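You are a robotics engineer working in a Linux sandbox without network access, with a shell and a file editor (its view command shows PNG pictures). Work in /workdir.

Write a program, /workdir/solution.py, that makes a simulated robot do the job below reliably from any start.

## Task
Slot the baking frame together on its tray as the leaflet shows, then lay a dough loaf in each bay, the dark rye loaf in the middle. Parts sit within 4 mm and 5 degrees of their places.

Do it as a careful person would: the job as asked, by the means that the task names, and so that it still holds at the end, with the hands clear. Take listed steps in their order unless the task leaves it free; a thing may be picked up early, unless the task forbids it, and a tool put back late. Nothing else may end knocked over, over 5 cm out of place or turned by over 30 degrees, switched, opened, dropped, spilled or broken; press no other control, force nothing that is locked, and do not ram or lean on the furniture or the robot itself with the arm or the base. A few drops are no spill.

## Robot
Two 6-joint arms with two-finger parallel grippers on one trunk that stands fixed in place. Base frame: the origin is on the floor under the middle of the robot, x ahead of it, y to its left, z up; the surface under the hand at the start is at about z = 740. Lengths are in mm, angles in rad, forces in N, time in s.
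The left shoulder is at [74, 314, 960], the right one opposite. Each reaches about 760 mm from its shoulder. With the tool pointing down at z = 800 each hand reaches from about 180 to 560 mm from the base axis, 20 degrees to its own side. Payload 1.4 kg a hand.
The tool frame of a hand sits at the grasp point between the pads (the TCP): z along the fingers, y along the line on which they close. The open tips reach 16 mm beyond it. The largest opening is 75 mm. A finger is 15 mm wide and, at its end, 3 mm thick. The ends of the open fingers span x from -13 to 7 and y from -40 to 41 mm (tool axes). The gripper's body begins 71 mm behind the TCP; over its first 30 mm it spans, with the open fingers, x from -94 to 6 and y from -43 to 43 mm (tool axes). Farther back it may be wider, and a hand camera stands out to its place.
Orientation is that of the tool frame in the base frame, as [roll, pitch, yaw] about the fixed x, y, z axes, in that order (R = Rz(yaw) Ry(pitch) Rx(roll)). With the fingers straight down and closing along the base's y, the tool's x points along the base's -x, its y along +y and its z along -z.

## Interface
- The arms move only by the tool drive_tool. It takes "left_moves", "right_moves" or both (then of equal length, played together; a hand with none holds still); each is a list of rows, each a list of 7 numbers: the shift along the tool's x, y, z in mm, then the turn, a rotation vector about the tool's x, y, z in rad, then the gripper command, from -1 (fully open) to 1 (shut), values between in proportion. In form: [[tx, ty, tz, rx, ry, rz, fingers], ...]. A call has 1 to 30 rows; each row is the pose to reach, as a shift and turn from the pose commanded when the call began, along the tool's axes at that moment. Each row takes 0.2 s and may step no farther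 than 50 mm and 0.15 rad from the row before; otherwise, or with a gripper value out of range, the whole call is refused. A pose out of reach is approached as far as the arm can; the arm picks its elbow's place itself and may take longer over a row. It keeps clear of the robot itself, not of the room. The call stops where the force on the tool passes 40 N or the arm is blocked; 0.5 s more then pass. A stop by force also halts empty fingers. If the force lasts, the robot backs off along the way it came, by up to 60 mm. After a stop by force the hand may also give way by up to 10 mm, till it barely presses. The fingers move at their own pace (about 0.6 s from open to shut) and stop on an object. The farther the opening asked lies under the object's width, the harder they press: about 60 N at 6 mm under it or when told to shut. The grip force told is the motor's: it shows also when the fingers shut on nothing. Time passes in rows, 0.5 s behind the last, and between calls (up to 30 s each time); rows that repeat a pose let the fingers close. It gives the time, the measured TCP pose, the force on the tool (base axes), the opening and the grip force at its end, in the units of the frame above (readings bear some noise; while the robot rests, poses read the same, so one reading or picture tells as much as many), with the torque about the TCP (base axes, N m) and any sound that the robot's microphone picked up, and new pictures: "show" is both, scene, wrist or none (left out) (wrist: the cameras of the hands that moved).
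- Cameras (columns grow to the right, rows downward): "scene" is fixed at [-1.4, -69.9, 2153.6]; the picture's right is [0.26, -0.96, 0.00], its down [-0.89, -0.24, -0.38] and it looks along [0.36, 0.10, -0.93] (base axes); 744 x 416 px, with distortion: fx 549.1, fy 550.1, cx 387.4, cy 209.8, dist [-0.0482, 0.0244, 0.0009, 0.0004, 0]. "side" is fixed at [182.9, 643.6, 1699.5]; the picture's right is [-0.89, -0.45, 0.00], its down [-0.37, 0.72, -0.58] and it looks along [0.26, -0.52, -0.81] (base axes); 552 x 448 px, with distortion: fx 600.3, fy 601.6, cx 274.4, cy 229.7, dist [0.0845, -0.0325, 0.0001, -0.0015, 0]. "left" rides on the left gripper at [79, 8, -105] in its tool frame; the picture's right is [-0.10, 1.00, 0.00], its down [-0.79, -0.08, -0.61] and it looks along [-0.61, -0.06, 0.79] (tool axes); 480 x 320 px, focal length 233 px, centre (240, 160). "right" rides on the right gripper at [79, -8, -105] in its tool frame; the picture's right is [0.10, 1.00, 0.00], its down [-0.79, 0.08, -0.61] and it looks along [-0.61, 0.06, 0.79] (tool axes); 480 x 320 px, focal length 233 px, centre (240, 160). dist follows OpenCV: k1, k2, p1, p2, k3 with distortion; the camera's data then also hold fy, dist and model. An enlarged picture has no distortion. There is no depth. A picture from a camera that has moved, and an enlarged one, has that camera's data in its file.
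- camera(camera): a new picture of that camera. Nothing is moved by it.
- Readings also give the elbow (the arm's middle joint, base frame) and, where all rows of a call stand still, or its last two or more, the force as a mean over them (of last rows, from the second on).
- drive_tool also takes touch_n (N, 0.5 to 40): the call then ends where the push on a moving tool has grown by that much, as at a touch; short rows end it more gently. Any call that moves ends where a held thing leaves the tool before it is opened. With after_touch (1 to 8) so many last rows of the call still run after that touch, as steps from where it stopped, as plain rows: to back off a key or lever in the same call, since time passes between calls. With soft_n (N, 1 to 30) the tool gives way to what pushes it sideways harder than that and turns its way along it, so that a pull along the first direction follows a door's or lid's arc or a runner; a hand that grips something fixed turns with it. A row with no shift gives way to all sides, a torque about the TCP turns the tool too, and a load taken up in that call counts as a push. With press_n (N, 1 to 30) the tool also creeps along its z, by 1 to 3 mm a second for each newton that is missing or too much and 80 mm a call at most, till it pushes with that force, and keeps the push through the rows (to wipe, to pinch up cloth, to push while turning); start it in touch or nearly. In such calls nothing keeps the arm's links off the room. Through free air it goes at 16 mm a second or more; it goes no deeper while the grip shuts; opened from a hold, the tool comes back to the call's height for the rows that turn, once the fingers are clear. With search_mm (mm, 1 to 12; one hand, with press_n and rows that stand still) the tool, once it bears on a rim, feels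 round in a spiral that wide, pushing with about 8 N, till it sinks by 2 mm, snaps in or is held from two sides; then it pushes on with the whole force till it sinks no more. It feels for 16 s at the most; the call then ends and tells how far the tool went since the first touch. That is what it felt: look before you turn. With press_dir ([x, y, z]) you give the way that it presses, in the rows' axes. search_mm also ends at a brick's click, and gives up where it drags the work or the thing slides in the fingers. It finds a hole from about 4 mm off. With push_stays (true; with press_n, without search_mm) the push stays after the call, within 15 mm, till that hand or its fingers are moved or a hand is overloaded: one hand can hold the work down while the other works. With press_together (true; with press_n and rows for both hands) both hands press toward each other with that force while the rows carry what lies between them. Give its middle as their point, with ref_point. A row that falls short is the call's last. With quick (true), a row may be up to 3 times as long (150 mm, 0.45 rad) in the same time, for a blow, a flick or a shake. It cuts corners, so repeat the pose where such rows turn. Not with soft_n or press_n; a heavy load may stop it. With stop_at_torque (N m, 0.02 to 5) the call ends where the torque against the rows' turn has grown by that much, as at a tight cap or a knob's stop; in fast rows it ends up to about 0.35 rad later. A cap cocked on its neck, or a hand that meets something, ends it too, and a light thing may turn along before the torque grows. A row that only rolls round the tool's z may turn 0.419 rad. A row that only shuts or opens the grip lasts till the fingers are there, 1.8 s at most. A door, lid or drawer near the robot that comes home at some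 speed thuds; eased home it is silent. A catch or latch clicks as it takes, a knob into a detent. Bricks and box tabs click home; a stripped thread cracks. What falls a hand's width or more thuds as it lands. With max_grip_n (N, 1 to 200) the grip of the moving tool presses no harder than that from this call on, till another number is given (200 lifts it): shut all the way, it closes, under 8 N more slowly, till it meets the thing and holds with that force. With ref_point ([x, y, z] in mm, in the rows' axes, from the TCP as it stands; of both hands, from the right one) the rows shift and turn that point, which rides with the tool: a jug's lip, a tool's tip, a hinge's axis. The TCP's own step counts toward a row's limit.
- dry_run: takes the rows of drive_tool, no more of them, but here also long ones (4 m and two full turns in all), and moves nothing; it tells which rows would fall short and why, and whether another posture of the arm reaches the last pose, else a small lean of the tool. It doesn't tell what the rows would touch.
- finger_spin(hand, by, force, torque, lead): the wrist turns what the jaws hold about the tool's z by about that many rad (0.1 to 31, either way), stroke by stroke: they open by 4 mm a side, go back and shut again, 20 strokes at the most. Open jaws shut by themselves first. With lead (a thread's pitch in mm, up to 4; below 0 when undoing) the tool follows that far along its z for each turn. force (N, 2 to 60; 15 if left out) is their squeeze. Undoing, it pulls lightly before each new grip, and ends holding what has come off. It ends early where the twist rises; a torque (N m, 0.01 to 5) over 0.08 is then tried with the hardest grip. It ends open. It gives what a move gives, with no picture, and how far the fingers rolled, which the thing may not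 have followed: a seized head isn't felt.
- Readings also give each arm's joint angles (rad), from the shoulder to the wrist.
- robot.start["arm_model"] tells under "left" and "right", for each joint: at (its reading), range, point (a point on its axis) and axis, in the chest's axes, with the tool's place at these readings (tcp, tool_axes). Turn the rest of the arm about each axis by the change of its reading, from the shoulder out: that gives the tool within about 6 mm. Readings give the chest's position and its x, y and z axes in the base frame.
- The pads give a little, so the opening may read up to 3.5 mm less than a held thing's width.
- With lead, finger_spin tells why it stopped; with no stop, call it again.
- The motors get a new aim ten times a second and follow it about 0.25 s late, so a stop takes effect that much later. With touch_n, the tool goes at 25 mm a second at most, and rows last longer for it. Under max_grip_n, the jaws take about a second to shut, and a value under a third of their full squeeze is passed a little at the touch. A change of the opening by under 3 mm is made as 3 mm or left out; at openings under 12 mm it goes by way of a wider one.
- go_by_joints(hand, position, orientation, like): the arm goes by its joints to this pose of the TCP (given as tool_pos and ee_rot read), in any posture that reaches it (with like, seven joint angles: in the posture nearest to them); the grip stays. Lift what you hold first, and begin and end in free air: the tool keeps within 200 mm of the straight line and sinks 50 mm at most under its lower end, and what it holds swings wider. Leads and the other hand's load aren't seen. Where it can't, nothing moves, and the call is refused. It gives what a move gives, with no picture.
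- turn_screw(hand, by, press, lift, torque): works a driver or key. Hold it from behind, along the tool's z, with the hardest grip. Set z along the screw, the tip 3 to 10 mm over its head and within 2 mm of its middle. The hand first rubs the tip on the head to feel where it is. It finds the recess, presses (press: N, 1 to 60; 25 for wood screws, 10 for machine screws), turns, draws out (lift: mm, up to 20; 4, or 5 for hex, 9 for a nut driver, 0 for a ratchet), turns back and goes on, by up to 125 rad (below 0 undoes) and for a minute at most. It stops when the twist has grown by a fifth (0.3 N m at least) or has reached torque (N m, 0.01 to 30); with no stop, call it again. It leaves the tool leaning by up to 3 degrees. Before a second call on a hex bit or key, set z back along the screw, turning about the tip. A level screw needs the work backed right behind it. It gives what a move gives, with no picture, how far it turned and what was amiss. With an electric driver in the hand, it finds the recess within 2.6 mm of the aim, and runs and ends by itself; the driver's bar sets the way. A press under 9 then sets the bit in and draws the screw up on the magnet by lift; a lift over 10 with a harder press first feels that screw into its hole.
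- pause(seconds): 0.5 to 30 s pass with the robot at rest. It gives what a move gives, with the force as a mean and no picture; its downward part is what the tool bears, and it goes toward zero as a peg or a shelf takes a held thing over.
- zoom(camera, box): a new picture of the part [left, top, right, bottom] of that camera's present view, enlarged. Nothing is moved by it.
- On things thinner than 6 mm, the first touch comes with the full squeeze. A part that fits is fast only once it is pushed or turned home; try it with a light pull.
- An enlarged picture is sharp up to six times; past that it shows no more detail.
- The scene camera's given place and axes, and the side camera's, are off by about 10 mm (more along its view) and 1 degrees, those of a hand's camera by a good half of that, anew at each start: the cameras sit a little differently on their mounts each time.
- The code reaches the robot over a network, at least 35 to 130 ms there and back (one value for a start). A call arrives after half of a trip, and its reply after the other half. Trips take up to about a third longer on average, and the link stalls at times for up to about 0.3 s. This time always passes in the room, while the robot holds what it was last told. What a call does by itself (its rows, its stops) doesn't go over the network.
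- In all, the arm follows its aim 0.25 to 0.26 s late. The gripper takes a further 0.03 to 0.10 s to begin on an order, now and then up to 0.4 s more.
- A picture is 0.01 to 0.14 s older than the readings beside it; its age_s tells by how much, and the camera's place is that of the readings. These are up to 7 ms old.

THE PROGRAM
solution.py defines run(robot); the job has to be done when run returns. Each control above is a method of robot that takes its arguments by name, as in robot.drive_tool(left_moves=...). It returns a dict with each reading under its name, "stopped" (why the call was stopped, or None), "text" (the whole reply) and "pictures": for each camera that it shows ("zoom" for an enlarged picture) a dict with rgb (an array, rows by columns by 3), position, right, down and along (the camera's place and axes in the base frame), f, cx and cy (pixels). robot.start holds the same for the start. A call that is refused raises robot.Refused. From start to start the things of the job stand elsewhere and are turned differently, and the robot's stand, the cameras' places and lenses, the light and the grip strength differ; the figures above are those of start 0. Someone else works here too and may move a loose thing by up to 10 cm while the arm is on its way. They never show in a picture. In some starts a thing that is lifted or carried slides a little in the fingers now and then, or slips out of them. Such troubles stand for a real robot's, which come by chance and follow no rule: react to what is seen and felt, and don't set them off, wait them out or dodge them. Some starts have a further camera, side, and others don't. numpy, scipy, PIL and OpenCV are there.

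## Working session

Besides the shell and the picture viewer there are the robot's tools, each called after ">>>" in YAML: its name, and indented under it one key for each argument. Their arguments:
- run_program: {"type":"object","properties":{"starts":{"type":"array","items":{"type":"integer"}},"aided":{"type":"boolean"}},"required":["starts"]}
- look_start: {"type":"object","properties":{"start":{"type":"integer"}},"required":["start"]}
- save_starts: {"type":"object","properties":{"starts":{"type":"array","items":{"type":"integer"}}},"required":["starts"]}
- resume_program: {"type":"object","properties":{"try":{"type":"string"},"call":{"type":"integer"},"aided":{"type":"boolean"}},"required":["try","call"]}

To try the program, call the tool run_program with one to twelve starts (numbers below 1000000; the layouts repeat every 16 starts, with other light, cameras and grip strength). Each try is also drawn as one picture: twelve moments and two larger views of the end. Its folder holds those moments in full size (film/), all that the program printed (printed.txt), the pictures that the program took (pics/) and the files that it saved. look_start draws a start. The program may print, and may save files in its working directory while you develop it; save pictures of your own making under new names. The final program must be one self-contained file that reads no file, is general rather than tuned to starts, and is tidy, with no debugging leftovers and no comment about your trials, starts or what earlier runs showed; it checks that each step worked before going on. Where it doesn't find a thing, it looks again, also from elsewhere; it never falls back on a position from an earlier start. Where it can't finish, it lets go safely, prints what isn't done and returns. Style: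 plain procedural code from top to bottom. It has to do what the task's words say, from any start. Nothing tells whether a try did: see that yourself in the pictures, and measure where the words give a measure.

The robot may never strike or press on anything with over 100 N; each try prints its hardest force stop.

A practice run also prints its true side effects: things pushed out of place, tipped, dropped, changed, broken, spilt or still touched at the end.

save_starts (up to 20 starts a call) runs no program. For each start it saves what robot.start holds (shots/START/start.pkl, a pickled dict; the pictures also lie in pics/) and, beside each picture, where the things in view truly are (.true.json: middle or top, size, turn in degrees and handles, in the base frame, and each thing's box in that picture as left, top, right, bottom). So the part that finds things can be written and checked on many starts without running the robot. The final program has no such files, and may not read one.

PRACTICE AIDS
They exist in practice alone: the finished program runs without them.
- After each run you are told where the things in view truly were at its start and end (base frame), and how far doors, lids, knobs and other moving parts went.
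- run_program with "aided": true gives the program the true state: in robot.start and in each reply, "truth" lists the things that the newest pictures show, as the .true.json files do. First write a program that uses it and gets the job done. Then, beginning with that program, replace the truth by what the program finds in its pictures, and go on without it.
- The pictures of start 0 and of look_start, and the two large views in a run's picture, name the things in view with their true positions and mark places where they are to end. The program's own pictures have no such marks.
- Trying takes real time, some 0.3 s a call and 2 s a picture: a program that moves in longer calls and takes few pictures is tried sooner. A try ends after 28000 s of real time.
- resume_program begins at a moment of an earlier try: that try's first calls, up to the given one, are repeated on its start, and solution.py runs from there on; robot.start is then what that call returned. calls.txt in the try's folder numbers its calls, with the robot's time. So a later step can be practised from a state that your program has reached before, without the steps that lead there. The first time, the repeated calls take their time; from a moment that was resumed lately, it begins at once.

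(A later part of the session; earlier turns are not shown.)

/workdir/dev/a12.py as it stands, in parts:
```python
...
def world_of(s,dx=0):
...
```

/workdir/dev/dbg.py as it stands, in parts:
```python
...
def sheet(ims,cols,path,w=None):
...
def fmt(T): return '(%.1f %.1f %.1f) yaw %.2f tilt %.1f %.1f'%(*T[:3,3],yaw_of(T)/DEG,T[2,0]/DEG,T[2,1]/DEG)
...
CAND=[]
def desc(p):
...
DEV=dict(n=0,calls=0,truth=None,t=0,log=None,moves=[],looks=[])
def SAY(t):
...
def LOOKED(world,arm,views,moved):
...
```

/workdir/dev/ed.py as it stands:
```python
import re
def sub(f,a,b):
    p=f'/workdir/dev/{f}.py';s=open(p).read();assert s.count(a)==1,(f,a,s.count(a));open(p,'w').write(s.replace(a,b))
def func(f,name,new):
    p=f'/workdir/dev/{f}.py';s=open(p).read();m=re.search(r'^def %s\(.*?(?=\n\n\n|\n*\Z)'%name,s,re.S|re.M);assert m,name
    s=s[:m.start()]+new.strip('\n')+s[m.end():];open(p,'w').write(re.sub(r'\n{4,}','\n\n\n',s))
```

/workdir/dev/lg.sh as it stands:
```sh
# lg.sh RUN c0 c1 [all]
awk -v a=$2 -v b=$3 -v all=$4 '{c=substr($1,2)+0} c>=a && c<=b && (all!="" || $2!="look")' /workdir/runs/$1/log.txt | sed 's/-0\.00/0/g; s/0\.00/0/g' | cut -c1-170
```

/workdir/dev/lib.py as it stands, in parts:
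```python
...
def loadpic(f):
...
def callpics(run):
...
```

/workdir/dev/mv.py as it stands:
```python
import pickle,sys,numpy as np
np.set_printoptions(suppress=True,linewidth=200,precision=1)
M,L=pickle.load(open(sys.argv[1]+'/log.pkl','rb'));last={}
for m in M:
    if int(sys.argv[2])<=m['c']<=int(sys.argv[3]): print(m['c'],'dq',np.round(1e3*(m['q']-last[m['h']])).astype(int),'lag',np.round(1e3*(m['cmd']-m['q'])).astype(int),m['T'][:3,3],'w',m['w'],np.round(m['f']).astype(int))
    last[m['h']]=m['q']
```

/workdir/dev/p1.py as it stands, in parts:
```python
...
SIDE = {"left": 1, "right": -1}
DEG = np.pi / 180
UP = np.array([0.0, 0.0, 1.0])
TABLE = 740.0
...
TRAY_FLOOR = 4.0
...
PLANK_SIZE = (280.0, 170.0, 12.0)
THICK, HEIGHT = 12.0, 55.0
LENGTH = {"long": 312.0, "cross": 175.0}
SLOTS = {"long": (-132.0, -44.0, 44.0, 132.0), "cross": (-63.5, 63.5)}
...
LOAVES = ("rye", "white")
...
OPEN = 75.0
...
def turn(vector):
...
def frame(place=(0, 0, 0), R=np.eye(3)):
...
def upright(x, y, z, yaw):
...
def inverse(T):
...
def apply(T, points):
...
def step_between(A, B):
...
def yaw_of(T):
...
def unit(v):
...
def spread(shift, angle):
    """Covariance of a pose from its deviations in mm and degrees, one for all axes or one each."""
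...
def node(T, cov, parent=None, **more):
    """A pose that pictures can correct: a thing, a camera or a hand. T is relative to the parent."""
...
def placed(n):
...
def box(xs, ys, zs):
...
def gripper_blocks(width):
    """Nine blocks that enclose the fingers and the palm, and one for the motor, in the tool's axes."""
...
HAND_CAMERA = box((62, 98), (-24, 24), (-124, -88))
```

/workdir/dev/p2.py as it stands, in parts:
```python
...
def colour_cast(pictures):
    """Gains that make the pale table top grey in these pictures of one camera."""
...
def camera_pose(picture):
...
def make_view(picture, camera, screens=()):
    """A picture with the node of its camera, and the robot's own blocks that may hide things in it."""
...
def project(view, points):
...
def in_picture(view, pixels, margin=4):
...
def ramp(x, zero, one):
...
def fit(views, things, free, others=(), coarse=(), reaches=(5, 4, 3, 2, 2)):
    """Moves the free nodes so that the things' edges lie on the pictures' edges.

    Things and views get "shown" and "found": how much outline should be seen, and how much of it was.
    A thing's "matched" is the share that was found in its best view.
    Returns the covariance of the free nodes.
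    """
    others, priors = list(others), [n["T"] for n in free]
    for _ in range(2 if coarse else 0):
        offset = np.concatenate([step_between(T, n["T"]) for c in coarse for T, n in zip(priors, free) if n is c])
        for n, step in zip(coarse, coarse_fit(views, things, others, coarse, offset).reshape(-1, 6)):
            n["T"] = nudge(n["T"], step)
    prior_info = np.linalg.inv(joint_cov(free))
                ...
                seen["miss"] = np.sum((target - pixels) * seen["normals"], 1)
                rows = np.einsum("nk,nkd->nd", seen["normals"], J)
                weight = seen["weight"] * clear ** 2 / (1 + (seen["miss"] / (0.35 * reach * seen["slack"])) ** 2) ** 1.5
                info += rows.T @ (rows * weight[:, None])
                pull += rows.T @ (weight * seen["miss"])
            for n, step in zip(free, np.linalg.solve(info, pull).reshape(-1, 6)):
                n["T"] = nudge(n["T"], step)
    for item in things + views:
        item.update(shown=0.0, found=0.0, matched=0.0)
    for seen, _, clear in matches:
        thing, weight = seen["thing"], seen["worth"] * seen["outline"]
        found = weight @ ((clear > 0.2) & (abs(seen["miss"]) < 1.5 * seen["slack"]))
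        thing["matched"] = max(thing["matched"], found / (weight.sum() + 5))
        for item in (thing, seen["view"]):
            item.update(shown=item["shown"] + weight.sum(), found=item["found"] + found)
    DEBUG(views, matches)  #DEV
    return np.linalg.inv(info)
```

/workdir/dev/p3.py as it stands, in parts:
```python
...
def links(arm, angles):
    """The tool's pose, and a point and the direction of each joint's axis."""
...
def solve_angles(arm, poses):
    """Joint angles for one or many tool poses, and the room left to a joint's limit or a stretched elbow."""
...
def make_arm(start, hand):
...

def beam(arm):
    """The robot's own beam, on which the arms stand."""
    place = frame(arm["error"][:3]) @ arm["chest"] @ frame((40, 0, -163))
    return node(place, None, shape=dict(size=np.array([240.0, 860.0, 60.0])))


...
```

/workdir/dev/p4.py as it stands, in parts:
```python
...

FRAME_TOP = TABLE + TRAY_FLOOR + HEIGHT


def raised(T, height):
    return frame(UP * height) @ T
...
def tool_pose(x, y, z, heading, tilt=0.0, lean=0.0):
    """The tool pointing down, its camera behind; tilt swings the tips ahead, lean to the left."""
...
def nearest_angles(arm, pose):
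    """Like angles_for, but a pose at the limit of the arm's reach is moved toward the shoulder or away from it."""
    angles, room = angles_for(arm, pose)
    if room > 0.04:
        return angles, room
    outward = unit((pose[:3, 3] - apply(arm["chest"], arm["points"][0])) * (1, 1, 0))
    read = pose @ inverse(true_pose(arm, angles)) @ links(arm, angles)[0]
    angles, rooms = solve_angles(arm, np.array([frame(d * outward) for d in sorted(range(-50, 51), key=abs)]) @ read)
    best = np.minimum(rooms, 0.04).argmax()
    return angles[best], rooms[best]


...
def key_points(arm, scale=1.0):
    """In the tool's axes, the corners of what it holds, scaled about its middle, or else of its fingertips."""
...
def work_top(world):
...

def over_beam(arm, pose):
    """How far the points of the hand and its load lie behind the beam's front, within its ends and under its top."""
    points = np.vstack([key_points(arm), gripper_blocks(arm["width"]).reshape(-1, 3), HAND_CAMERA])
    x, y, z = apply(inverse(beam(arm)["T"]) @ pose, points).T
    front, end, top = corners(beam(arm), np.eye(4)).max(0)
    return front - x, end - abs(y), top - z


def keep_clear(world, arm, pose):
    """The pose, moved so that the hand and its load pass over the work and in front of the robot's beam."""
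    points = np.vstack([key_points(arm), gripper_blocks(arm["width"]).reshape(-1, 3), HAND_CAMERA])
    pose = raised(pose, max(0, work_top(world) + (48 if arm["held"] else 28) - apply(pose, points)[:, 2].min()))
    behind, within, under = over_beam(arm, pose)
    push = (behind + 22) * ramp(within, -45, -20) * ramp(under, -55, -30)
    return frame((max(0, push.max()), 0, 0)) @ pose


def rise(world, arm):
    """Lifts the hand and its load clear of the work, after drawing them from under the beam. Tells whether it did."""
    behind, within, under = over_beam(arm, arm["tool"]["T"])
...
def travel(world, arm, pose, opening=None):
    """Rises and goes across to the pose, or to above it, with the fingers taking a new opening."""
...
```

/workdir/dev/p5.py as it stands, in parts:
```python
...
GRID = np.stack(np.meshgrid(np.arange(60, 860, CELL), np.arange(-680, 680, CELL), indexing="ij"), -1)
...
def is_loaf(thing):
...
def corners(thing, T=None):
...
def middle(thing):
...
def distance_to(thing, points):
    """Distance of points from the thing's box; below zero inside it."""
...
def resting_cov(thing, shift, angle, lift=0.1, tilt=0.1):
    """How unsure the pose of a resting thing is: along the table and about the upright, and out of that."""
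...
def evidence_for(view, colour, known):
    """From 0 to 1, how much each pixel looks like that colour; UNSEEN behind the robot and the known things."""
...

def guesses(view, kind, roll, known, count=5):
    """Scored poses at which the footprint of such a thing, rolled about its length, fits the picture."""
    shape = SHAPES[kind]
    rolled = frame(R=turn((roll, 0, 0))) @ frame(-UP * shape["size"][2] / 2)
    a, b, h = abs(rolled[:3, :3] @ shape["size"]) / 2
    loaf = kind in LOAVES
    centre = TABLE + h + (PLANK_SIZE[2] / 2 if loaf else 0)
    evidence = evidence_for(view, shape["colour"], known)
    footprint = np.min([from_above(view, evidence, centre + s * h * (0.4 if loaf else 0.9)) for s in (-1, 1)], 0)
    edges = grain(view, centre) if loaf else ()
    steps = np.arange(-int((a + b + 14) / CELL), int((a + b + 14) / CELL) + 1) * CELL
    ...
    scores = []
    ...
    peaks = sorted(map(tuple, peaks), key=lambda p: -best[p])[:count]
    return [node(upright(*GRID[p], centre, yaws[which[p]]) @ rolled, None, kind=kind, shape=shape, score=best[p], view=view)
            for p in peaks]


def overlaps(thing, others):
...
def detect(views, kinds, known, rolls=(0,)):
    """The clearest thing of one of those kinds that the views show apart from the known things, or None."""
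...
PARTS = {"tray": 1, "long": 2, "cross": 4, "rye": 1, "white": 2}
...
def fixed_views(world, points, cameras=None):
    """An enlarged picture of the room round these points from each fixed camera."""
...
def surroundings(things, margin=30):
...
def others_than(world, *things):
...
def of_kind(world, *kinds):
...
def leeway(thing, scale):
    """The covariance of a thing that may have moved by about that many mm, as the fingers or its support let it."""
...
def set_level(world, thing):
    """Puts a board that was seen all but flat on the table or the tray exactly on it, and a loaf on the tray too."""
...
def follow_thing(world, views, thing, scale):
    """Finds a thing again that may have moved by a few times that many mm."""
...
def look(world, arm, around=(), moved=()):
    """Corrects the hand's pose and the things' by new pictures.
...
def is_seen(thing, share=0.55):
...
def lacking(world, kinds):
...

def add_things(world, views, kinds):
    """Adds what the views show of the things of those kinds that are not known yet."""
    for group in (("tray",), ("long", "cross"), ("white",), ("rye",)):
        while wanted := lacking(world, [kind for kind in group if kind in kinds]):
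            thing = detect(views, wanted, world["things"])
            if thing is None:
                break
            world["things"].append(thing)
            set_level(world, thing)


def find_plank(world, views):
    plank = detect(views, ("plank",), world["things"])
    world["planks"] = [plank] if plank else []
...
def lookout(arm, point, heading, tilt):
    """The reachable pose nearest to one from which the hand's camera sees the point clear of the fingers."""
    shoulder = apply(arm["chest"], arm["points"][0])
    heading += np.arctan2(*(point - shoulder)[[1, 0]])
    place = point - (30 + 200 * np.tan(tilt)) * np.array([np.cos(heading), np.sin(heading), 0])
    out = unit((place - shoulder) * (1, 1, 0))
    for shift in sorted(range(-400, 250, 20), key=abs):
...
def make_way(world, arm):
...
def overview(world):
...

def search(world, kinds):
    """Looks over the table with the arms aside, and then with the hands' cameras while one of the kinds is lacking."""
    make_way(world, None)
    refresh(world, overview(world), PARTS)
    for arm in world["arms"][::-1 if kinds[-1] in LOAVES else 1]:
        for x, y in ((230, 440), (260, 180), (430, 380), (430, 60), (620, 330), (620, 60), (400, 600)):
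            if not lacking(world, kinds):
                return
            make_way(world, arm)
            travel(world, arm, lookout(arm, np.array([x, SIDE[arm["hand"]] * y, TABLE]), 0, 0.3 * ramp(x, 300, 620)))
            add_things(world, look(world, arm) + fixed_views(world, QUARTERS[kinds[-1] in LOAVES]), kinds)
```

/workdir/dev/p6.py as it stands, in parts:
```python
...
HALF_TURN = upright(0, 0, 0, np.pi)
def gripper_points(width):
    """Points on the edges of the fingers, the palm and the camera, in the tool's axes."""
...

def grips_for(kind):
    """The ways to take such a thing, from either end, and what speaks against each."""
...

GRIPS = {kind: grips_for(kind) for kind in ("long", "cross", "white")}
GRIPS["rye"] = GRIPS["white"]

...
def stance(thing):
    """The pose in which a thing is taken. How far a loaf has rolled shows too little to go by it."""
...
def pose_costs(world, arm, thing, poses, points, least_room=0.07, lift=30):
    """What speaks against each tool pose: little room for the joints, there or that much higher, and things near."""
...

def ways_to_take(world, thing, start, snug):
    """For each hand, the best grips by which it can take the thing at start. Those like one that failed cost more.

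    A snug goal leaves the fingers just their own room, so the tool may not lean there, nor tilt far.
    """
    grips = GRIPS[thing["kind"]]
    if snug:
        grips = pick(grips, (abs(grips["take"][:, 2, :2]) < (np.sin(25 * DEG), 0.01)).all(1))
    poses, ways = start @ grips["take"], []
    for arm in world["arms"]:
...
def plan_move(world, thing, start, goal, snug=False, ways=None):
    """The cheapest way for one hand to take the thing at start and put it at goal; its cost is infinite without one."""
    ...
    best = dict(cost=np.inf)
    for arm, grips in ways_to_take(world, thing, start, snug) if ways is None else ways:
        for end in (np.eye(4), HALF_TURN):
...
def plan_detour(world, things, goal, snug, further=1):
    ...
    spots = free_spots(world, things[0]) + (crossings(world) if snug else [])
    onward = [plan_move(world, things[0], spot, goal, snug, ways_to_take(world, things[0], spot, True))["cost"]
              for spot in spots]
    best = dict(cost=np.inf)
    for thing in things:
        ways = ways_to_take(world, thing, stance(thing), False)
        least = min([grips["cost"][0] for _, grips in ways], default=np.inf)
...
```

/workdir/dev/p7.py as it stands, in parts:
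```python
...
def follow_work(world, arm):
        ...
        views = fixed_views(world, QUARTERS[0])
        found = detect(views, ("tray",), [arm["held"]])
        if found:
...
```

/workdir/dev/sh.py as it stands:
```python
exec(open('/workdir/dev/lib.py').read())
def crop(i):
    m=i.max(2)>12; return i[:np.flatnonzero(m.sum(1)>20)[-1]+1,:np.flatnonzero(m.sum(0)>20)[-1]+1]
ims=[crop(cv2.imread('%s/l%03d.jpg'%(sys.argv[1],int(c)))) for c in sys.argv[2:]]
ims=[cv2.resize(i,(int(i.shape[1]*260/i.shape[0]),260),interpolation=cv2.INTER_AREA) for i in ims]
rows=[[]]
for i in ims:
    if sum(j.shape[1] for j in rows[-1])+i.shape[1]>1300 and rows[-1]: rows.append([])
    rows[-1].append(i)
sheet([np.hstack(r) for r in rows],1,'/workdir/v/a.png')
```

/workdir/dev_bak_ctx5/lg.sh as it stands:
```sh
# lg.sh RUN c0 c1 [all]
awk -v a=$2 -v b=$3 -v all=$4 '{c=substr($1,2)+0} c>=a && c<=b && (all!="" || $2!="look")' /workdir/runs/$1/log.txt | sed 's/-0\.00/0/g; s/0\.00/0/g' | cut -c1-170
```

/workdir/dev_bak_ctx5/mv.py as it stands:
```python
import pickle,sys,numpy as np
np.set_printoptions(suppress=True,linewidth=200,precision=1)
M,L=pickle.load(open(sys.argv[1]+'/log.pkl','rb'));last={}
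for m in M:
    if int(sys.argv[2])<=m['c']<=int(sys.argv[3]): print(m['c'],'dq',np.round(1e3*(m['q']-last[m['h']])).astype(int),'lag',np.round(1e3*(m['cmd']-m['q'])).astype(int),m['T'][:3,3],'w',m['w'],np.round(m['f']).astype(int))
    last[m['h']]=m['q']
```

```bash
cd /workdir && python dev/mv.py runs/018_start59 1 4 | cut -c1-130; python dev/mv.py runs/018_start59 26 32 | cut -c1-130; python - <<'E'
exec(open('dev/lib.py').read())
P=callpics('runs/018_start59');Q=callpics('runs/018_start60')
a=[c for c in Q if 232<c<250];print(a)
sheet([cv2.imread('runs/018_start59/pics/000_scene.png'),cv2.imread(P[5]),cv2.imread(P[7])]+[cv2.imread(Q[c]) for c in a[-9:-6]],3,'v/a.png',420)
E
sh dev/lg.sh 018_start60 224 250 1 | cut -c1-120
```

```text
26 dq [ 606 -564  512 -378   32  609] lag [  7 -13  15 -16  -5   4] [ 221.5 -137.6  906.3] w 75.1 [3 2 2]
28 dq [-86 -52  17  75 -16 -18] lag [-1710   621  -799   556   -26   318] [ 217.6 -166.6  908.2] w 75.1 [3 3 1]
28 dq [ 2  2 -6  0  1  1] lag [  4  14 -13  13   9   5] [171.2 541.1 970.5] w 75.1 [-1 -4 -3]
28 dq [0 0 0 0 0 0] lag [-1710   621  -799   556   -26   318] [ 217.6 -166.6  908.2] w 75.1 [3 3 1]
29 dq [ 0 -1  0  2  1  0] lag [ 0  1  0 -2 -1  0] [ 217.1 -166.6  908.4] w 75.1 [0 1 0]
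30 dq [-11   1   5   2  -1   0] lag [-1702   621  -804   553   -29   316] [ 216.6 -169.7  906.6] w 75.1 [2 1 1]
30 dq [ 0  0 -1  0  0  0] lag [0 0 1 0 0 0] [171.2 541.3 970.6] w 75.1 [-2 -4 -1]
30 dq [0 0 0 0 0 0] lag [-1702   621  -804   553   -29   316] [ 216.6 -169.7  906.6] w 75.1 [2 1 1]
31 dq [2 0 0 0 1 0] lag [-2  0  0  0 -1  0] [ 216.4 -169.4  906.6] w 75.1 [0 0 1]
32 dq [-2  0  0  0 -1  0] lag [-1702   621  -804   553   -29   316] [ 216.5 -169.8  906.5] w 75.1 [0 1 1]
32 dq [0 1 0 0 1 0] lag [ 0 -1  0  0 -1  0] [171.1 541.4 970.6] w 75.1 [-2 -4 -2]
32 dq [0 0 0 0 0 0] lag [-1702   621  -804   553   -29   316] [ 216.5 -169.8  906.5] w 75.1 [0 1 1]
[233, 241, 242, 243, 244, 246, 247, 248]
c224   look 473/482 604/638 504/560 l d[-0.5 -0.0 -0.1 | -0.02 0 0.08] c:0.95
c224 left at [0.1 0.4 0.0 | 0 0 -0.08]
c224 == cross 44.0 L1(u40 t16)
c228   look 272/272 433/435 192/192 l d[-1.6 -1.3 -1.0 | 0.02 -0.21 -0.10] c:0.98
c230   look 218/219 l d[0.2 0.0 0.1 | 0.01 0.01 -0.01]
c233   look 231/241 l d[-0.2 -0.0 -0.3 | -0.01 -0.03 -0.01]
c234 grip miss 1.7
c237 STOPPED stopped in row 12 (left hand): the held thing left the tool; the commanded 
c237 DROPPED width 0.0
c238 SEARCH
c246   look 55/57 l d[-0.5 0.4 0.2 | -0.09 -0.06 -0.18]
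c250   look 64/67 l d[-0.1 0.5 -0.4 | -0.03 -0.12 0.01]Traceback (most recent call last):
  File "/workdir/dev/mv.py", line 5, in <module>
    if int(sys.argv[2])<=m['c']<=int(sys.argv[3]): print(m['c'],'dq',np.round(1e3*(m['q']-last[m['h']])).astype(int),'lag',np.round(1e3*(m['cmd']-m['q'])).astype(int),m['T'][:3,3],'w',m['w'],np.round(m['f']).astype(int))
                                                                                          ~~~~^^^^^^^^
KeyError: 'left'
```

View /workdir/v/a.png

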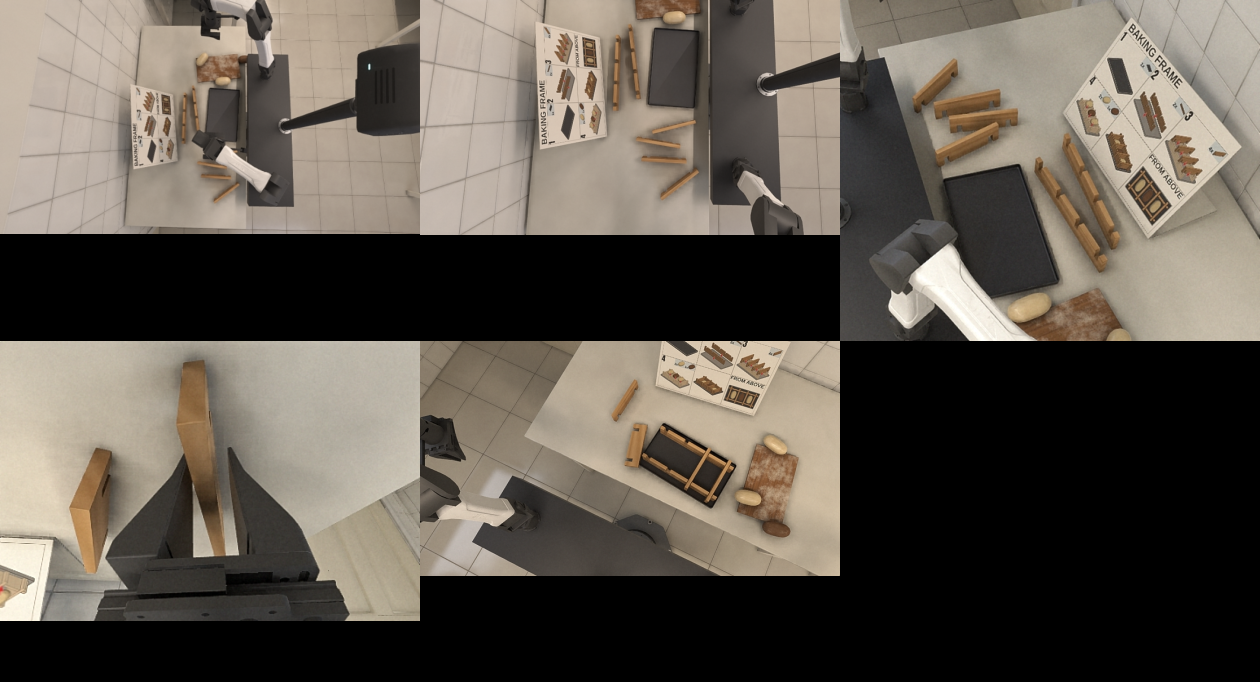

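```bash
cd /workdir && python dev/sh.py runs/018_start59 8 11 && cat dev/p1.py dev/p2.py dev/p3.py dev/p4.py | grep -v '#DEV' > solution.py && cat >> solution.py <<'E'
def run(robot):
    import pickle
    rng=np.random.default_rng(0); out=[]
    T0=tool_pose(400,-300,930,0)
    robot.go_by_joints(hand="right",position=T0[:3,3].tolist(),orientation=Rotation.from_matrix(T0[:3,:3]).as_euler("xyz").tolist())
    for k in range(240):
        s=rng.uniform(-1.2,1.0); z=rng.uniform(880,990)
        h=s+rng.uniform(-1.9,1.9); t=rng.uniform(-0.4,0.6); l=rng.uniform(-0.5,0.5)*(k%3==0)
        P=[tool_pose(60+(370-8*i)*np.cos(s),-300+(370-8*i)*np.sin(s),z,h,t,l) for i in range(30)]
        try: r=robot.dry_run(right_moves=[[*step_between(T0,p).tolist(),-1] for p in P])
        except robot.Refused as e: continue
        out.append((P,r["text"]))
    pickle.dump(out,open("dry.pkl","wb"))
E
```

```text
(no output)
```

>>> resume_program:
  try: "015_start43"
  call: 2

```text
start 43: the program ran to its end; ended at 35 s after 241 calls; force stops 0; side effects: none; picture: runs/019_start43/film.png
truly, at the start (base frame, mm): frame baking tray middle [307.0, -78.0, 748.0], turned -93.0 degrees; long frame side middle [473.0, -95.0, 767.0], turned -81.0 degrees; long frame side middle [543.0, -48.0, 767.0], turned -89.0 degrees; frame cross board middle [305.0, 168.0, 767.0], turned 15.0 degrees; frame cross board middle [365.0, 230.0, 767.0], turned -9.0 degrees; frame cross board middle [341.0, 297.0, 767.0], turned -2.0 degrees; frame cross board middle [279.0, 385.0, 767.0], turned 37.0 degrees; rye dough loaf middle [161.0, -447.0, 759.0], turned 2.0 degrees; white dough loaf middle [309.0, -290.0, 766.0], turned -174.0 degrees; white dough loaf middle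 [447.0, -437.0, 771.0], turned 55.0 degrees; floured loaf board middle [343.0, -388.0, 746.0], turned -83.0 degrees
truly, at the end (base frame, mm): frame baking tray middle [307.0, -78.0, 748.0], turned -93.0 degrees; long frame side middle [473.0, -95.0, 767.0], turned -81.0 degrees; long frame side middle [543.0, -48.0, 767.0], turned -89.0 degrees; frame cross board middle [305.0, 168.0, 767.0], turned 15.0 degrees; frame cross board middle [365.0, 230.0, 767.0], turned -9.0 degrees; frame cross board middle [341.0, 297.0, 767.0], turned -2.0 degrees; frame cross board middle [279.0, 385.0, 767.0], turned 37.0 degrees; rye dough loaf middle [161.0, -447.0, 759.0], turned 2.0 degrees; white dough loaf middle [309.0, -290.0, 766.0], turned -174.0 degrees; white dough loaf middle [447.0, -437.0, 771.0], turned 55.0 degrees; floured loaf board middle [343.0, -388.0, 746.0], turned -83.0 degrees; baking frame leaflet middle [699.0, 17.0, 873.0], turned -83.0 degrees
```

View /workdir/v/a.png

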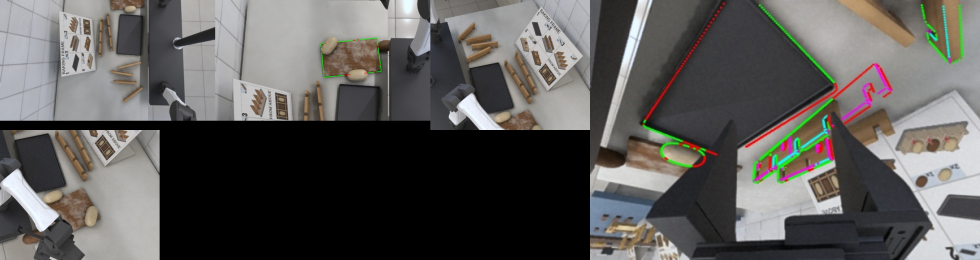

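```bash
cd /workdir && python - <<'E'
exec(open('dev/lib.py').read())
import re
o=pickle.load(open('runs/019_start43/dry.pkl','rb'))
st=pickle.load(open('shots/11/start.pkl','rb'));arm=make_arm(st,'right');B=beam(arm)
R=[];F=[]
for P,txt in o:
    m=re.search(r'\(row (\d+): ([^;]*)',txt)
    n=int(m[1]) if m else 31
    def info(T):
        c=apply(T,HAND_CAMERA);g=apply(T,gripper_blocks(75).reshape(-1,3))
        return [np.hypot(*(c[:,:2]-(60,-300)).T).min(),np.hypot(*(g[:,:2]-(60,-300)).T).min(),c[:,2].min(),distance_to(B,apply(T,gripper_points(75))).min(),solve_angles(arm,T)[1]*100]
    if n==1: continue
    if m and 'body' in m[2]: R.append(info(P[n-1]))
    else: F.append(info(P[n-2])[:2])
R=np.array(R);R=R[R[:,3]>20];print(len(R),np.round(R[np.argsort(-R[:,:2].min(1))][:8]).astype(int).tolist(),np.percentile(R[:,0],[10,50,90]),np.percentile(np.min(F,1),[0,10,50]))
import collections;print(collections.Counter((re.search(r'\(row (\d+): ([^;]*)',t) or [0,0,''])[2] for _,t in o))
M,L=pickle.load(open('runs/018_start59/log.pkl','rb'))
m=[m for m in M if m['c']==30 and m['h']=='right'][0];print(np.round(info(links(arm,m['q'])[0])),links(arm,m['q'])[0][:3,3])
for k,T,_ in L[0]['things']: print(k,fmt(T)[:34],end=';')
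E
```

```text
29 [[116, 67, 959, 25, 46], [110, 64, 933, 32, 39], [62, 111, 948, 91, 53], [59, 151, 966, 38, 57], [57, 146, 946, 38, 57], [57, 77, 931, 52, 45], [118, 57, 964, 39, 44], [57, 122, 937, 50, 51]] [ 22.69  48.62 110.97] [ 8.5  47.22 74.23]
Counter({'': 160, 'joint 4 at its end (1 is at the shoulder)': 39, "the arm would meet the robot's body": 34, 'joint 6 at its end (1 is at the shoulder)': 5, 'joint 4, 6 at its end (1 is at the shoulder)': 2})
[ 67. 140. 952.  49.  60.] [ 224.08 -180.54  905.39]
tray (307.1 -67.6 740.0) yaw 86.32 tilt;cross (475.9 -154.0 740.0) yaw 98.03 til;cross (362.1 240.7 740.0) yaw 170.56 til;cross (537.0 -107.6 740.0) yaw 90.10 til;cross (338.9 307.5 740.0) yaw 177.41 til;long (454.2 0.4 740.0) yaw 98.01 tilt -;white (438.2 -430.0 746.6) yaw 54.60 til;white (301.3 -282.4 746.0) yaw 7.78 tilt;
```

```bash
cd /workdir && python - <<'E'
exec(open('dev/lib.py').read())
run='runs/018_start59';P=callpics(run);w=loadpic(run+'/pics/000_scene.png')
cam=node(camera_pose(w),spread((8,8,15),.7),gains=colour_cast([w]));V=[make_view(loadpic(P[c]),cam) for c in(5,6)]
known=[detect(V,('tray',),[])]
for i in range(3):
    CAND.clear();t=detect(V,('long','cross'),known);known.append(t)
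    print([(c['kind'][0],*c['T'][:2,3].astype(int).tolist(),int(100*c['score']),int(100*c['matched'])) for c in CAND])
sheet([np.clip(V[0]['image'],0,255).astype(np.uint8)[...,::-1],(255*evidence_for(V[0],'wood',[])).astype(np.uint8),(255*evidence_for(V[1],'wood',[])).astype(np.uint8)],3,'v/a.png',420)
E
```

```text
[('c', 472, -148, 80, 82)]
[('c', 360, 238, 65, 86), ('l', 533, -34, 65, 75)]
[('l', 533, -34, 65, 75), ('c', 533, 25, 63, 59), ('c', 300, 176, 63, 75), ('c', 533, -2, 63, 70), ('c', 533, -102, 62, 82), ('c', 533, -94, 61, 66), ('c', 533, -71, 59, 67), ('l', 533, -72, 58, 57), ('l', 533, -2, 57, 57)]
```

View /workdir/v/a.png

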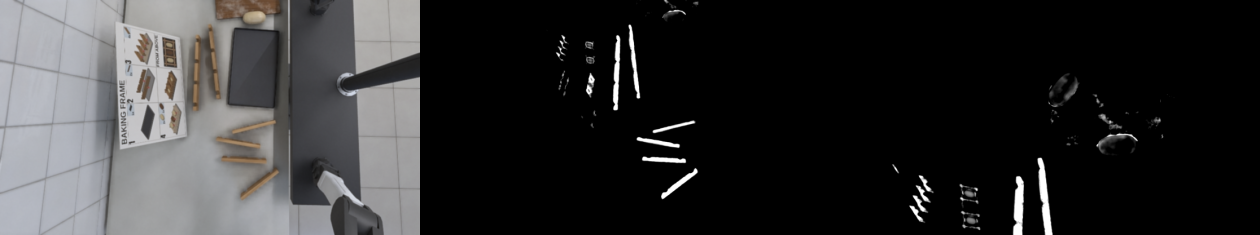

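```bash
cd /workdir
python - <<'E'
exec(open('dev/ed.py').read())
func('p4','over_beam','''
def hand_points(arm, pose):
    """The corners of the hand and its load."""
    return apply(pose, np.vstack([key_points(arm), gripper_blocks(arm["width"]).reshape(-1, 3), HAND_CAMERA]))


def over_beam(arm, pose):
    """How far the hand's points lie behind the beam's front, within its ends and under its top."""
    x, y, z = apply(inverse(beam(arm)["T"]), hand_points(arm, pose)).T
    front, end, top = corners(beam(arm), np.eye(4)).max(0)
    return front - x, end - abs(y), top - z
''')
func('p4','keep_clear','''
def keep_clear(world, arm, pose):
    """The pose, moved so that the hand and its load pass over the work and round the arm's foot and the beam."""
    pose = raised(pose, max(0, work_top(world) + (48 if arm["held"] else 28) - hand_points(arm, pose)[:, 2].min()))
    outward = unit((pose[:3, 3] - foot(arm)) * (1, 1, 0))
    ahead, aside = np.array([outward, np.cross(UP, outward)]) @ (hand_points(arm, pose) - foot(arm)).T
    pose = frame(outward * max(0, ((95 - ahead) * ramp(abs(aside), 110, 50)).max())) @ pose
    behind, within, under = over_beam(arm, pose)
    push = (behind + 22) * ramp(within, -45, -20) * ramp(under, -55, -30)
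    return frame((max(0, push.max()), 0, 0)) @ pose
''')
sub('p4','(pose[:3, 3] - apply(arm["chest"], arm["points"][0]))','(pose[:3, 3] - foot(arm))')
sub('p3','def beam(','''def foot(arm):
    """A point on the upright axis about which the arm swings."""
    return apply(arm["chest"], arm["points"][0]) + arm["error"][:3]


def beam(''')
sub('p5','''    shoulder = apply(arm["chest"], arm["points"][0])
    heading += np.arctan2(*(point - shoulder)[[1, 0]])''','''    heading += np.arctan2(*(point - foot(arm))[[1, 0]])''')
sub('p5','(place - shoulder)','(place - foot(arm))')

# detection with several ways to lie
sub('p5','''def guesses(view, kind, roll, known, count=5):
    """Scored poses at which the footprint of such a thing, rolled about its length, fits the picture."""''',
'''def guesses(view, kind, roll, floor, known, count=5):
    """Scored poses at which such a thing, rolled about its length and resting at that height, fits the picture."""''')
sub('p5','centre = TABLE + h + (PLANK_SIZE[2] / 2 if loaf else 0)','centre = floor + h + (PLANK_SIZE[2] / 2 if loaf else 0)')
sub('p5','''    return [node(upright(*GRID[p], centre, yaws[which[p]]) @ rolled, None, kind=kind, shape=shape, score=best[p], view=view)
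            for p in peaks]''','''    return [node(upright(*GRID[p], centre, yaws[which[p]]) @ rolled, None, kind=kind, shape=shape, score=best[p],
                 view=view, eye=placed(view["camera"])[:3, 3]) for p in peaks]''')
func('p5','detect','''
def is_cut_off(board):
    """Whether a board reaches the border of its picture, so that its length doesn't show."""
    ends = middle(board) + np.outer((-1, 1), placed(board)[:3, 0]) * (board["shape"]["size"][0] / 2 + 12)
    return not in_picture(board["view"], project(board["view"], ends)[0]).all()


def detect(views, kind, known, fallen=False):
    """The clearest thing of that kind that the views show apart from the known things, or None."""
    rolls = (0, np.pi / 2, -np.pi / 2) if fallen and kind in LENGTH else (0,)
    floors = (TABLE, FRAME_TOP) if fallen and kind != "tray" else (TABLE,)
    ranked = [g for view, roll, floor in itertools.product(views, rolls, floors)
              for g in guesses(view, kind, roll, floor, known)
              if floor == TABLE or any(distance_to(t, middle(g)) < 70 for t in known if t["kind"] in LENGTH)]
    best, record = None, 1.15
    for thing in sorted((g for g in ranked if not (kind in LENGTH and is_cut_off(g))), key=lambda g: -g["score"])[:12]:
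        if thing["score"] + 0.88 < record or overlaps(thing, known):
            continue
        loose = (5, 9) if is_loaf(thing) else (6, 10) if abs(thing["T"][2, 2]) < 0.5 else (0.1, 0.1)
        thing["cov"] = resting_cov(thing, 3, 5 if is_loaf(thing) else 2, *loose)
        fit([thing.pop("view")], [thing], [thing], known, coarse=[thing])
        CAND.append(thing)  #DEV
        if thing["matched"] > max(0.45, record - thing["score"]) and not overlaps(thing, known):
            best, record = thing, thing["matched"] + thing["score"]
    return best
''')
func('p5','add_things','''
def add_things(world, views, kinds):
    """Adds what the views show of the things of those kinds that are not known yet."""
    for kind in kinds:
        while lacking(world, (kind,)) and (thing := detect(views, kind, world["things"], world["begun"])):
            thing["doubtful"] = world["begun"] and kind != "tray"
            world["things"].append(thing)
            set_level(world, thing)
            SAY("found %s %.2f %.2f %s" % (kind, thing["score"], thing["matched"], fmt(thing["T"])))  #DEV
''')
sub('p5','detect(views, ("plank",), world["things"])','detect(views, "plank", world["things"])')
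sub('p7','detect(views, ("tray",), [arm["held"]])','detect(views, "tray", [arm["held"]])')
sub('p2','item.update(shown=0.0, found=0.0, matched=0.0)','item.update(shown=0.0, found=0.0, matched=0.0, worst=1.0)')
sub('p2','''        thing["matched"] = max(thing["matched"], found / (weight.sum() + 5))
''','''        thing["matched"] = max(thing["matched"], found / (weight.sum() + 5))
        thing["worst"] = min(thing["worst"], (found + 10) / (weight.sum() + 10))
''')
sub('p2','''A thing's "matched" is the share that was found in its best view.''','''A thing's "matched" and "worst" are the shares that were found in its best and its worst view.''')
func('p5','refresh','''
def refresh(world, views):
    """Follows the things that these views don't show where they were, and adds those that are lacking."""
    for thing in world["things"]:
        thing["cov"] = leeway(thing, 0.6)
    if world["things"]:
        fit(views, world["things"], world["things"])
    for thing in [t for t in world["things"] if not t["parent"] and t["shown"] > 30 and not is_seen(t)]:
        follow_thing(world, views, thing, 4)
        thing["doubtful"] = thing["kind"] != "tray"
        if not is_seen(thing):
            SAY("lost %s %.2f %d/%d" % (thing["kind"], thing["matched"], thing["found"], thing["shown"]))  #DEV
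            world["things"] = others_than(world, thing)
    add_things(world, views, PARTS)


def examine(world, thing):
    """Looks from several sides at a thing that may have fallen, and finds how it lies. Forgets it if it isn't there."""
    arm = min(world["arms"], key=lambda a: abs(np.linalg.norm((middle(thing) - foot(a))[:2]) - 400))
    world["things"] = others_than(world, thing)
    make_way(world, None)
    views = fixed_views(world, surroundings([thing], 60))
    for heading in (-35 * DEG, 35 * DEG):
        travel(world, arm, lookout(arm, middle(thing), heading, 8 * DEG), OPEN)
        views.append(dict(look(world, arm)[-1], camera=node(placed(arm["camera"]), None)))
    centre, ray, fits = middle(thing), thing["eye"] - middle(thing), []
    turns = [(0, a * DEG, 0) for a in (0, -35, 35)] if is_loaf(thing) else [(a * DEG, 0, 0) for a in (0, -80, 80)]
    for z, tipped in itertools.product(np.r_[centre[2], TABLE + np.arange(12, 90, 17)], turns):
        T = upright(*(centre + ray * (z - centre[2]) / ray[2]), yaw_of(thing["T"])) @ frame(R=turn(tipped))
        pivot = node(T, spread(7, (3, 12, 8) if is_loaf(thing) else (14, 6, 4)))
        trial = dict(thing, T=frame(-UP * thing["shape"]["size"][2] / 2), parent=pivot)
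        fit(views, [trial], [pivot], world["things"], coarse=[pivot])
        fits.append(dict(trial, T=placed(trial), parent=None, doubtful=False))
    thing.update(max(fits, key=lambda t: t["found"] - 0.5 * t["shown"]))
    fit(views, [thing], [thing], world["things"], reaches=(2,)); LOOKED(world, None, views, [thing])  #DEV
    SAY("examined %s %d/%d %s" % (thing["kind"], thing["found"], thing["shown"], fmt(thing["T"])))  #DEV
    if is_seen(thing):
        world["things"].append(thing)
        set_level(world, thing)


def doubt_things(world):
    """Marks the parts that the last pictures didn't show as they are thought to lie."""
    for thing in of_kind(world, *LENGTH, *LOAVES):
        thing["doubtful"] |= thing["worst"] < 0.45
''')
func('p5','search','''
def search(world, kinds):
    """Looks over the table with the arms aside, and then with the hands' cameras for what is lacking or doubtful."""
    make_way(world, None)
    refresh(world, overview(world))
    stations = (230, 440), (260, 180), (430, 380), (430, 60), (620, 330), (620, 60), (400, 600)
    for arm, (x, y) in itertools.product(world["arms"][::-1 if kinds[-1] in LOAVES else 1], stations):
        if lacking(world, kinds):
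            make_way(world, arm)
            point = np.array([x, SIDE[arm["hand"]] * y, TABLE])
            travel(world, arm, lookout(arm, point, 0, 0.3 * ramp(x, 300, 620)), OPEN)
            add_things(world, look(world, arm), kinds)
    for _ in range(2):
        for thing in [t for t in world["things"] if t["doubtful"]]:
            examine(world, thing)
            doubt_things(world)
''')
sub('p4','FRAME_TOP = TABLE + TRAY_FLOOR + HEIGHT\n\n\n','')
sub('p1','LENGTH = {"long"','FRAME_TOP = TABLE + TRAY_FLOOR + HEIGHT\nLENGTH = {"long"')

# flat grips and the handover
sub('p6','def grips_for(','''def flat_grip(offset, tilt, lean, face):
    """The tool in the axes of a fallen board, with a fingertip on either of its long edges."""
    lying = frame(UP * HEIGHT / 2, turn((face * np.pi / 2, 0, 0)))
    place = (-offset - 12 * np.sin(tilt), 0, 16 * np.cos(tilt) + 7 * abs(np.sin(tilt)) - THICK / 2)
    return dict(take=lying @ tool_pose(*place, 0, tilt, lean), held=lying @ tool_pose(*place, 0, tilt), opening=68.0)


def grips_for(''')
func('p6','grips_for','''
def grip_table(make_grip, offsets, scale, tilts, leans):
    """The ways to take a thing, from either end, and what speaks against each. The first offset is the best."""
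    grips = []
    for offset, tilt, lean in itertools.product(offsets, np.array(tilts) * DEG, np.array(leans) * DEG):
        grip = make_grip(offset, tilt, lean)
        grip["points"] = gripper_points(grip["opening"])
        grip["cost"] = ((offset - offsets[0]) / scale) ** 2 + (tilt / 0.35) ** 2 + abs(lean) / 0.07 + 8 * (abs(lean) > 0.7)
        grips += [grip, dict(grip, take=HALF_TURN @ grip["take"], held=HALF_TURN @ grip["held"])]
    return {key: np.array([grip[key] for grip in grips]) for key in grips[0]}
''')
func('p6','flat_grip','''
def flat_grip(offset, tilt, lean):
    """The tool over the middle of a fallen board, with a fingertip on either of its long edges."""
    height = 16 * np.cos(tilt) + 7 * abs(np.sin(tilt)) - THICK / 2
    pose = tool_pose(-offset - 12 * np.sin(tilt), 0, height, 0, tilt, lean)
    return dict(take=pose, held=pose, opening=68.0)
''')
sub('p6','''GRIPS = {kind: grips_for(kind) for kind in ("long", "cross", "white")}
GRIPS["rye"] = GRIPS["white"]''','''TILTS, LEANS = (0, 8, 16, 24, 32, 39, 45, -8, -16, -24, -32), range(-42, 43, 6)
GRIPS = {"long": grip_table(board_grip, (0, 20, -20, 70, 105), 35, TILTS, LEANS),
         "cross": grip_table(board_grip, (20, 5, -15, -35, 40), 35, TILTS, LEANS),
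         **dict.fromkeys(LOAVES, grip_table(loaf_grip, (4, 9, -3), 4, TILTS, LEANS))}
FLAT_GRIPS = {"long": grip_table(flat_grip, (-20, 20, -70, 70, 105), 60, TILTS, (0, -6, 6)),
              "cross": grip_table(flat_grip, (-36, 42, -20, 20), 60, TILTS, (0, -6, 6))}''')
sub('p6','''def ways_to_take(world, thing, start, snug):
    """For each hand, the best grips by which it can take the thing at start. Those like one that failed cost more.

    A snug goal leaves the fingers just their own room, so the tool may not lean there, nor tilt far.
    """
    grips = GRIPS[thing["kind"]]
    if snug:
        grips = pick(grips, (abs(grips["take"][:, 2, :2]) < (np.sin(25 * DEG), 0.01)).all(1))
    poses''','''def grips_for(thing, snug):
    """A snug goal leaves the fingers just their own room, so the tool may not lean there, nor tilt far."""
    grips = GRIPS[thing["kind"]]
    return pick(grips, (abs(grips["take"][:, 2, :2]) < (np.sin(25 * DEG), 0.01)).all(1)) if snug else grips


def ways_to_take(world, thing, start, grips):
    """For each hand, the best grips by which it can take the thing at start. Those like one that failed cost more."""
    poses''')
sub('p6','ways_to_take(world, thing, start, snug) if','ways_to_take(world, thing, start, grips_for(thing, snug)) if')
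sub('p6','''    onward = [plan_move(world, things[0], spot, goal, snug, ways_to_take(world, things[0], spot, True))["cost"]
''','''    plain = grips_for(things[0], True)
    onward = [plan_move(world, things[0], spot, goal, snug, ways_to_take(world, things[0], spot, plain))["cost"]
''')
sub('p6','ways_to_take(world, thing, stance(thing), False)','ways_to_take(world, thing, stance(thing), grips_for(thing, False))')
open('dev/p6.py','a').write('''

def plan_handover(world, board):
    """How one hand can take a fallen board and hold it up aslant, and the other take it by its upper edge.

    Returns the plans of both hands and the board's pose between them, or None.
    """
    face = -np.sign(board["T"][2, 1])
    lying = frame(UP * HEIGHT / 2, turn((face * np.pi / 2, 0, 0)))
    flat = FLAT_GRIPS[board["kind"]]
    flat, plain = dict(flat, take=lying @ flat["take"], held=lying @ flat["held"]), grips_for(board, True)
    clouds = plain["points"] @ plain["take"][:, :3, :3].swapaxes(1, 2) + plain["take"][:, None, :3, 3]
    poses = np.array([upright(x, y, work_top(world) + 60, yaw) @ frame(R=turn((-face * np.pi / 4, 0, 0)))
                      for x, y, yaw in box((330, 400, 470), (-120, 0, 120), np.arange(16) * np.pi / 8)])
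    best, record = None, np.inf
    for giver, grips in ways_to_take(world, board, board["T"], flat):
        taker = next(arm for arm in world["arms"] if arm is not giver)
        taking = np.array([pose_costs(world, taker, board, T @ plain["take"], plain["points"], 0.15, 70) for T in poses])
        for grip in (pick(grips, k) for k in range(min(20, len(grips["cost"])))):
            gaps = np.linalg.norm(clouds[:, :, None] - apply(grip["held"], grip["points"]), axis=-1).min((1, 2))
            costs = taking + plain["cost"] + np.where(gaps > 28, 8 * ramp(gaps, 50, 28), np.inf) + grip["cost"]
            costs += pose_costs(world, giver, board, poses @ grip["held"], grip["points"], 0.12, 70)[:, None]
            if costs.min() < record:
                where, how = np.unravel_index(costs.argmin(), costs.shape)
                best = dict(grip, arm=giver, thing=board), dict(pick(plain, how), arm=taker, thing=board), poses[where]
                record = costs.min()
    return best
''')
E
cat > dev/c4.py <<'E'
exec(open('dev/a12.py').read().split("if __name__")[0])
rng=np.random.default_rng(1)
for i in range(16):
    W=world_of(5);k=('cross','long')[i%4==0];b=of_kind(W,k)[0];W['things']=[b]+of_kind(W,'tray')
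    x,y,yaw,r=rng.uniform(280,620),rng.uniform(-200,400),rng.uniform(-3,3),rng.choice([90,-90,65,-65])
    b['T']=upright(x,y,746+(9 if abs(r)<80 else 0)+4,yaw)@frame(R=turn((r*DEG,0,0)))@frame(-UP*27.5)
    t0=time.time();h=plan_handover(W,b)
    print(k[0],int(x),int(y),int(yaw/DEG),r,h and (h[0]['arm']['hand'],round(h[0]['cost']),h[0]['take'][0,3].round(),(b['T']@h[0]['take'])[2,2].round(1),desc(h[1]),h[1]['take'][0,3].round(),fmt(h[2])[:32],[(h[2]@p['held'])[2,2].round(1) for p in h[:2]]),'%.0fs'%(time.time()-t0))
E
python dev/c4.py | sed 's/np.float64//g'
```

```text
l 454 370 -122 -65 ('left', 1, (-68.0), (-0.9), 'R0(u-0 t-0)', (0.0), '(330.0 120.0 859.0) yaw 157.50 t', [(-0.7), (-0.7)]) 1s
c 386 53 112 -65 ('left', 3, (-34.0), (-0.9), 'R3(u-35 t-8)', (35.0), '(330.0 0.0 859.0) yaw 157.50 til', [(-0.8), (-0.7)]) 2s
c 419 129 -162 -65 ('left', 1, (-38.0), (-0.9), 'R2(u40 t24)', (40.0), '(330.0 -120.0 859.0) yaw 180.00 ', [(-0.7), (-0.6)]) 2s
c 462 -2 99 -65 ('left', 6, (48.0), (-0.8), 'R2(u40 t24)', (-40.0), '(330.0 0.0 859.0) yaw 112.50 til', [(-0.7), (-0.6)]) 2s
l 383 72 -125 -90 ('left', 1, (70.0), (-1.0), 'R0(u-0 t-0)', (0.0), '(330.0 0.0 859.0) yaw -157.50 ti', [(-0.7), (-0.7)]) 2s
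c 349 -42 86 -90 ('right', 0, (38.0), (-1.0), 'L2(u40 t24)', (-40.0), '(330.0 -120.0 859.0) yaw 0.00 ti', [(-0.7), (-0.6)]) 2s
c 375 91 165 65 ('right', 3, (-38.0), (-0.9), 'L2(u40 t24)', (40.0), '(330.0 -120.0 859.0) yaw 135.00 ', [(-0.8), (-0.6)]) 2s
c 526 124 -76 -65 ('left', 3, (-41.0), (-0.8), 'R2(u40 t24)', (40.0), '(330.0 -120.0 859.0) yaw -157.50', [(-0.6), (-0.6)]) 2s
l 334 381 5 -90 ('left', 1, (70.0), (-1.0), 'R0(u-0 t-0)', (0.0), '(330.0 0.0 859.0) yaw -157.50 ti', [(-0.7), (-0.7)]) 1s
c 491 266 38 90 ('left', 0, (36.0), (-1.0), 'R2(u40 t24)', (-40.0), '(330.0 -120.0 859.0) yaw 0.00 ti', [(-0.7), (-0.6)]) 1s
c 591 -176 9 -65 ('right', 3, (-45.0), (-0.9), 'L3(u-35 t-8)', (35.0), '(330.0 -120.0 859.0) yaw 0.00 ti', [(-0.7), (-0.7)]) 1s
c 301 184 121 -90 ('left', 0, (-38.0), (-1.0), 'R2(u40 t24)', (40.0), '(330.0 -120.0 859.0) yaw 180.00 ', [(-0.7), (-0.6)]) 2s
l 481 -43 116 65 ('right', 3, (-68.0), (-0.9), 'L0(u-0 t-8)', (0.0), '(330.0 -120.0 859.0) yaw -157.50', [(-0.8), (-0.7)]) 2s
c 453 251 -121 65 ('left', 1, (38.0), (-0.9), 'R2(u40 t24)', (-40.0), '(330.0 -120.0 859.0) yaw 0.00 ti', [(-0.7), (-0.6)]) 1s
c 558 209 98 -65 None 0s
c 552 -85 -143 90 ('right', 2, (45.0), (-1.0), 'L3(u-35 t-8)', (-35.0), '(330.0 -120.0 859.0) yaw 180.00 ', [(-0.7), (-0.7)]) 1s
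```

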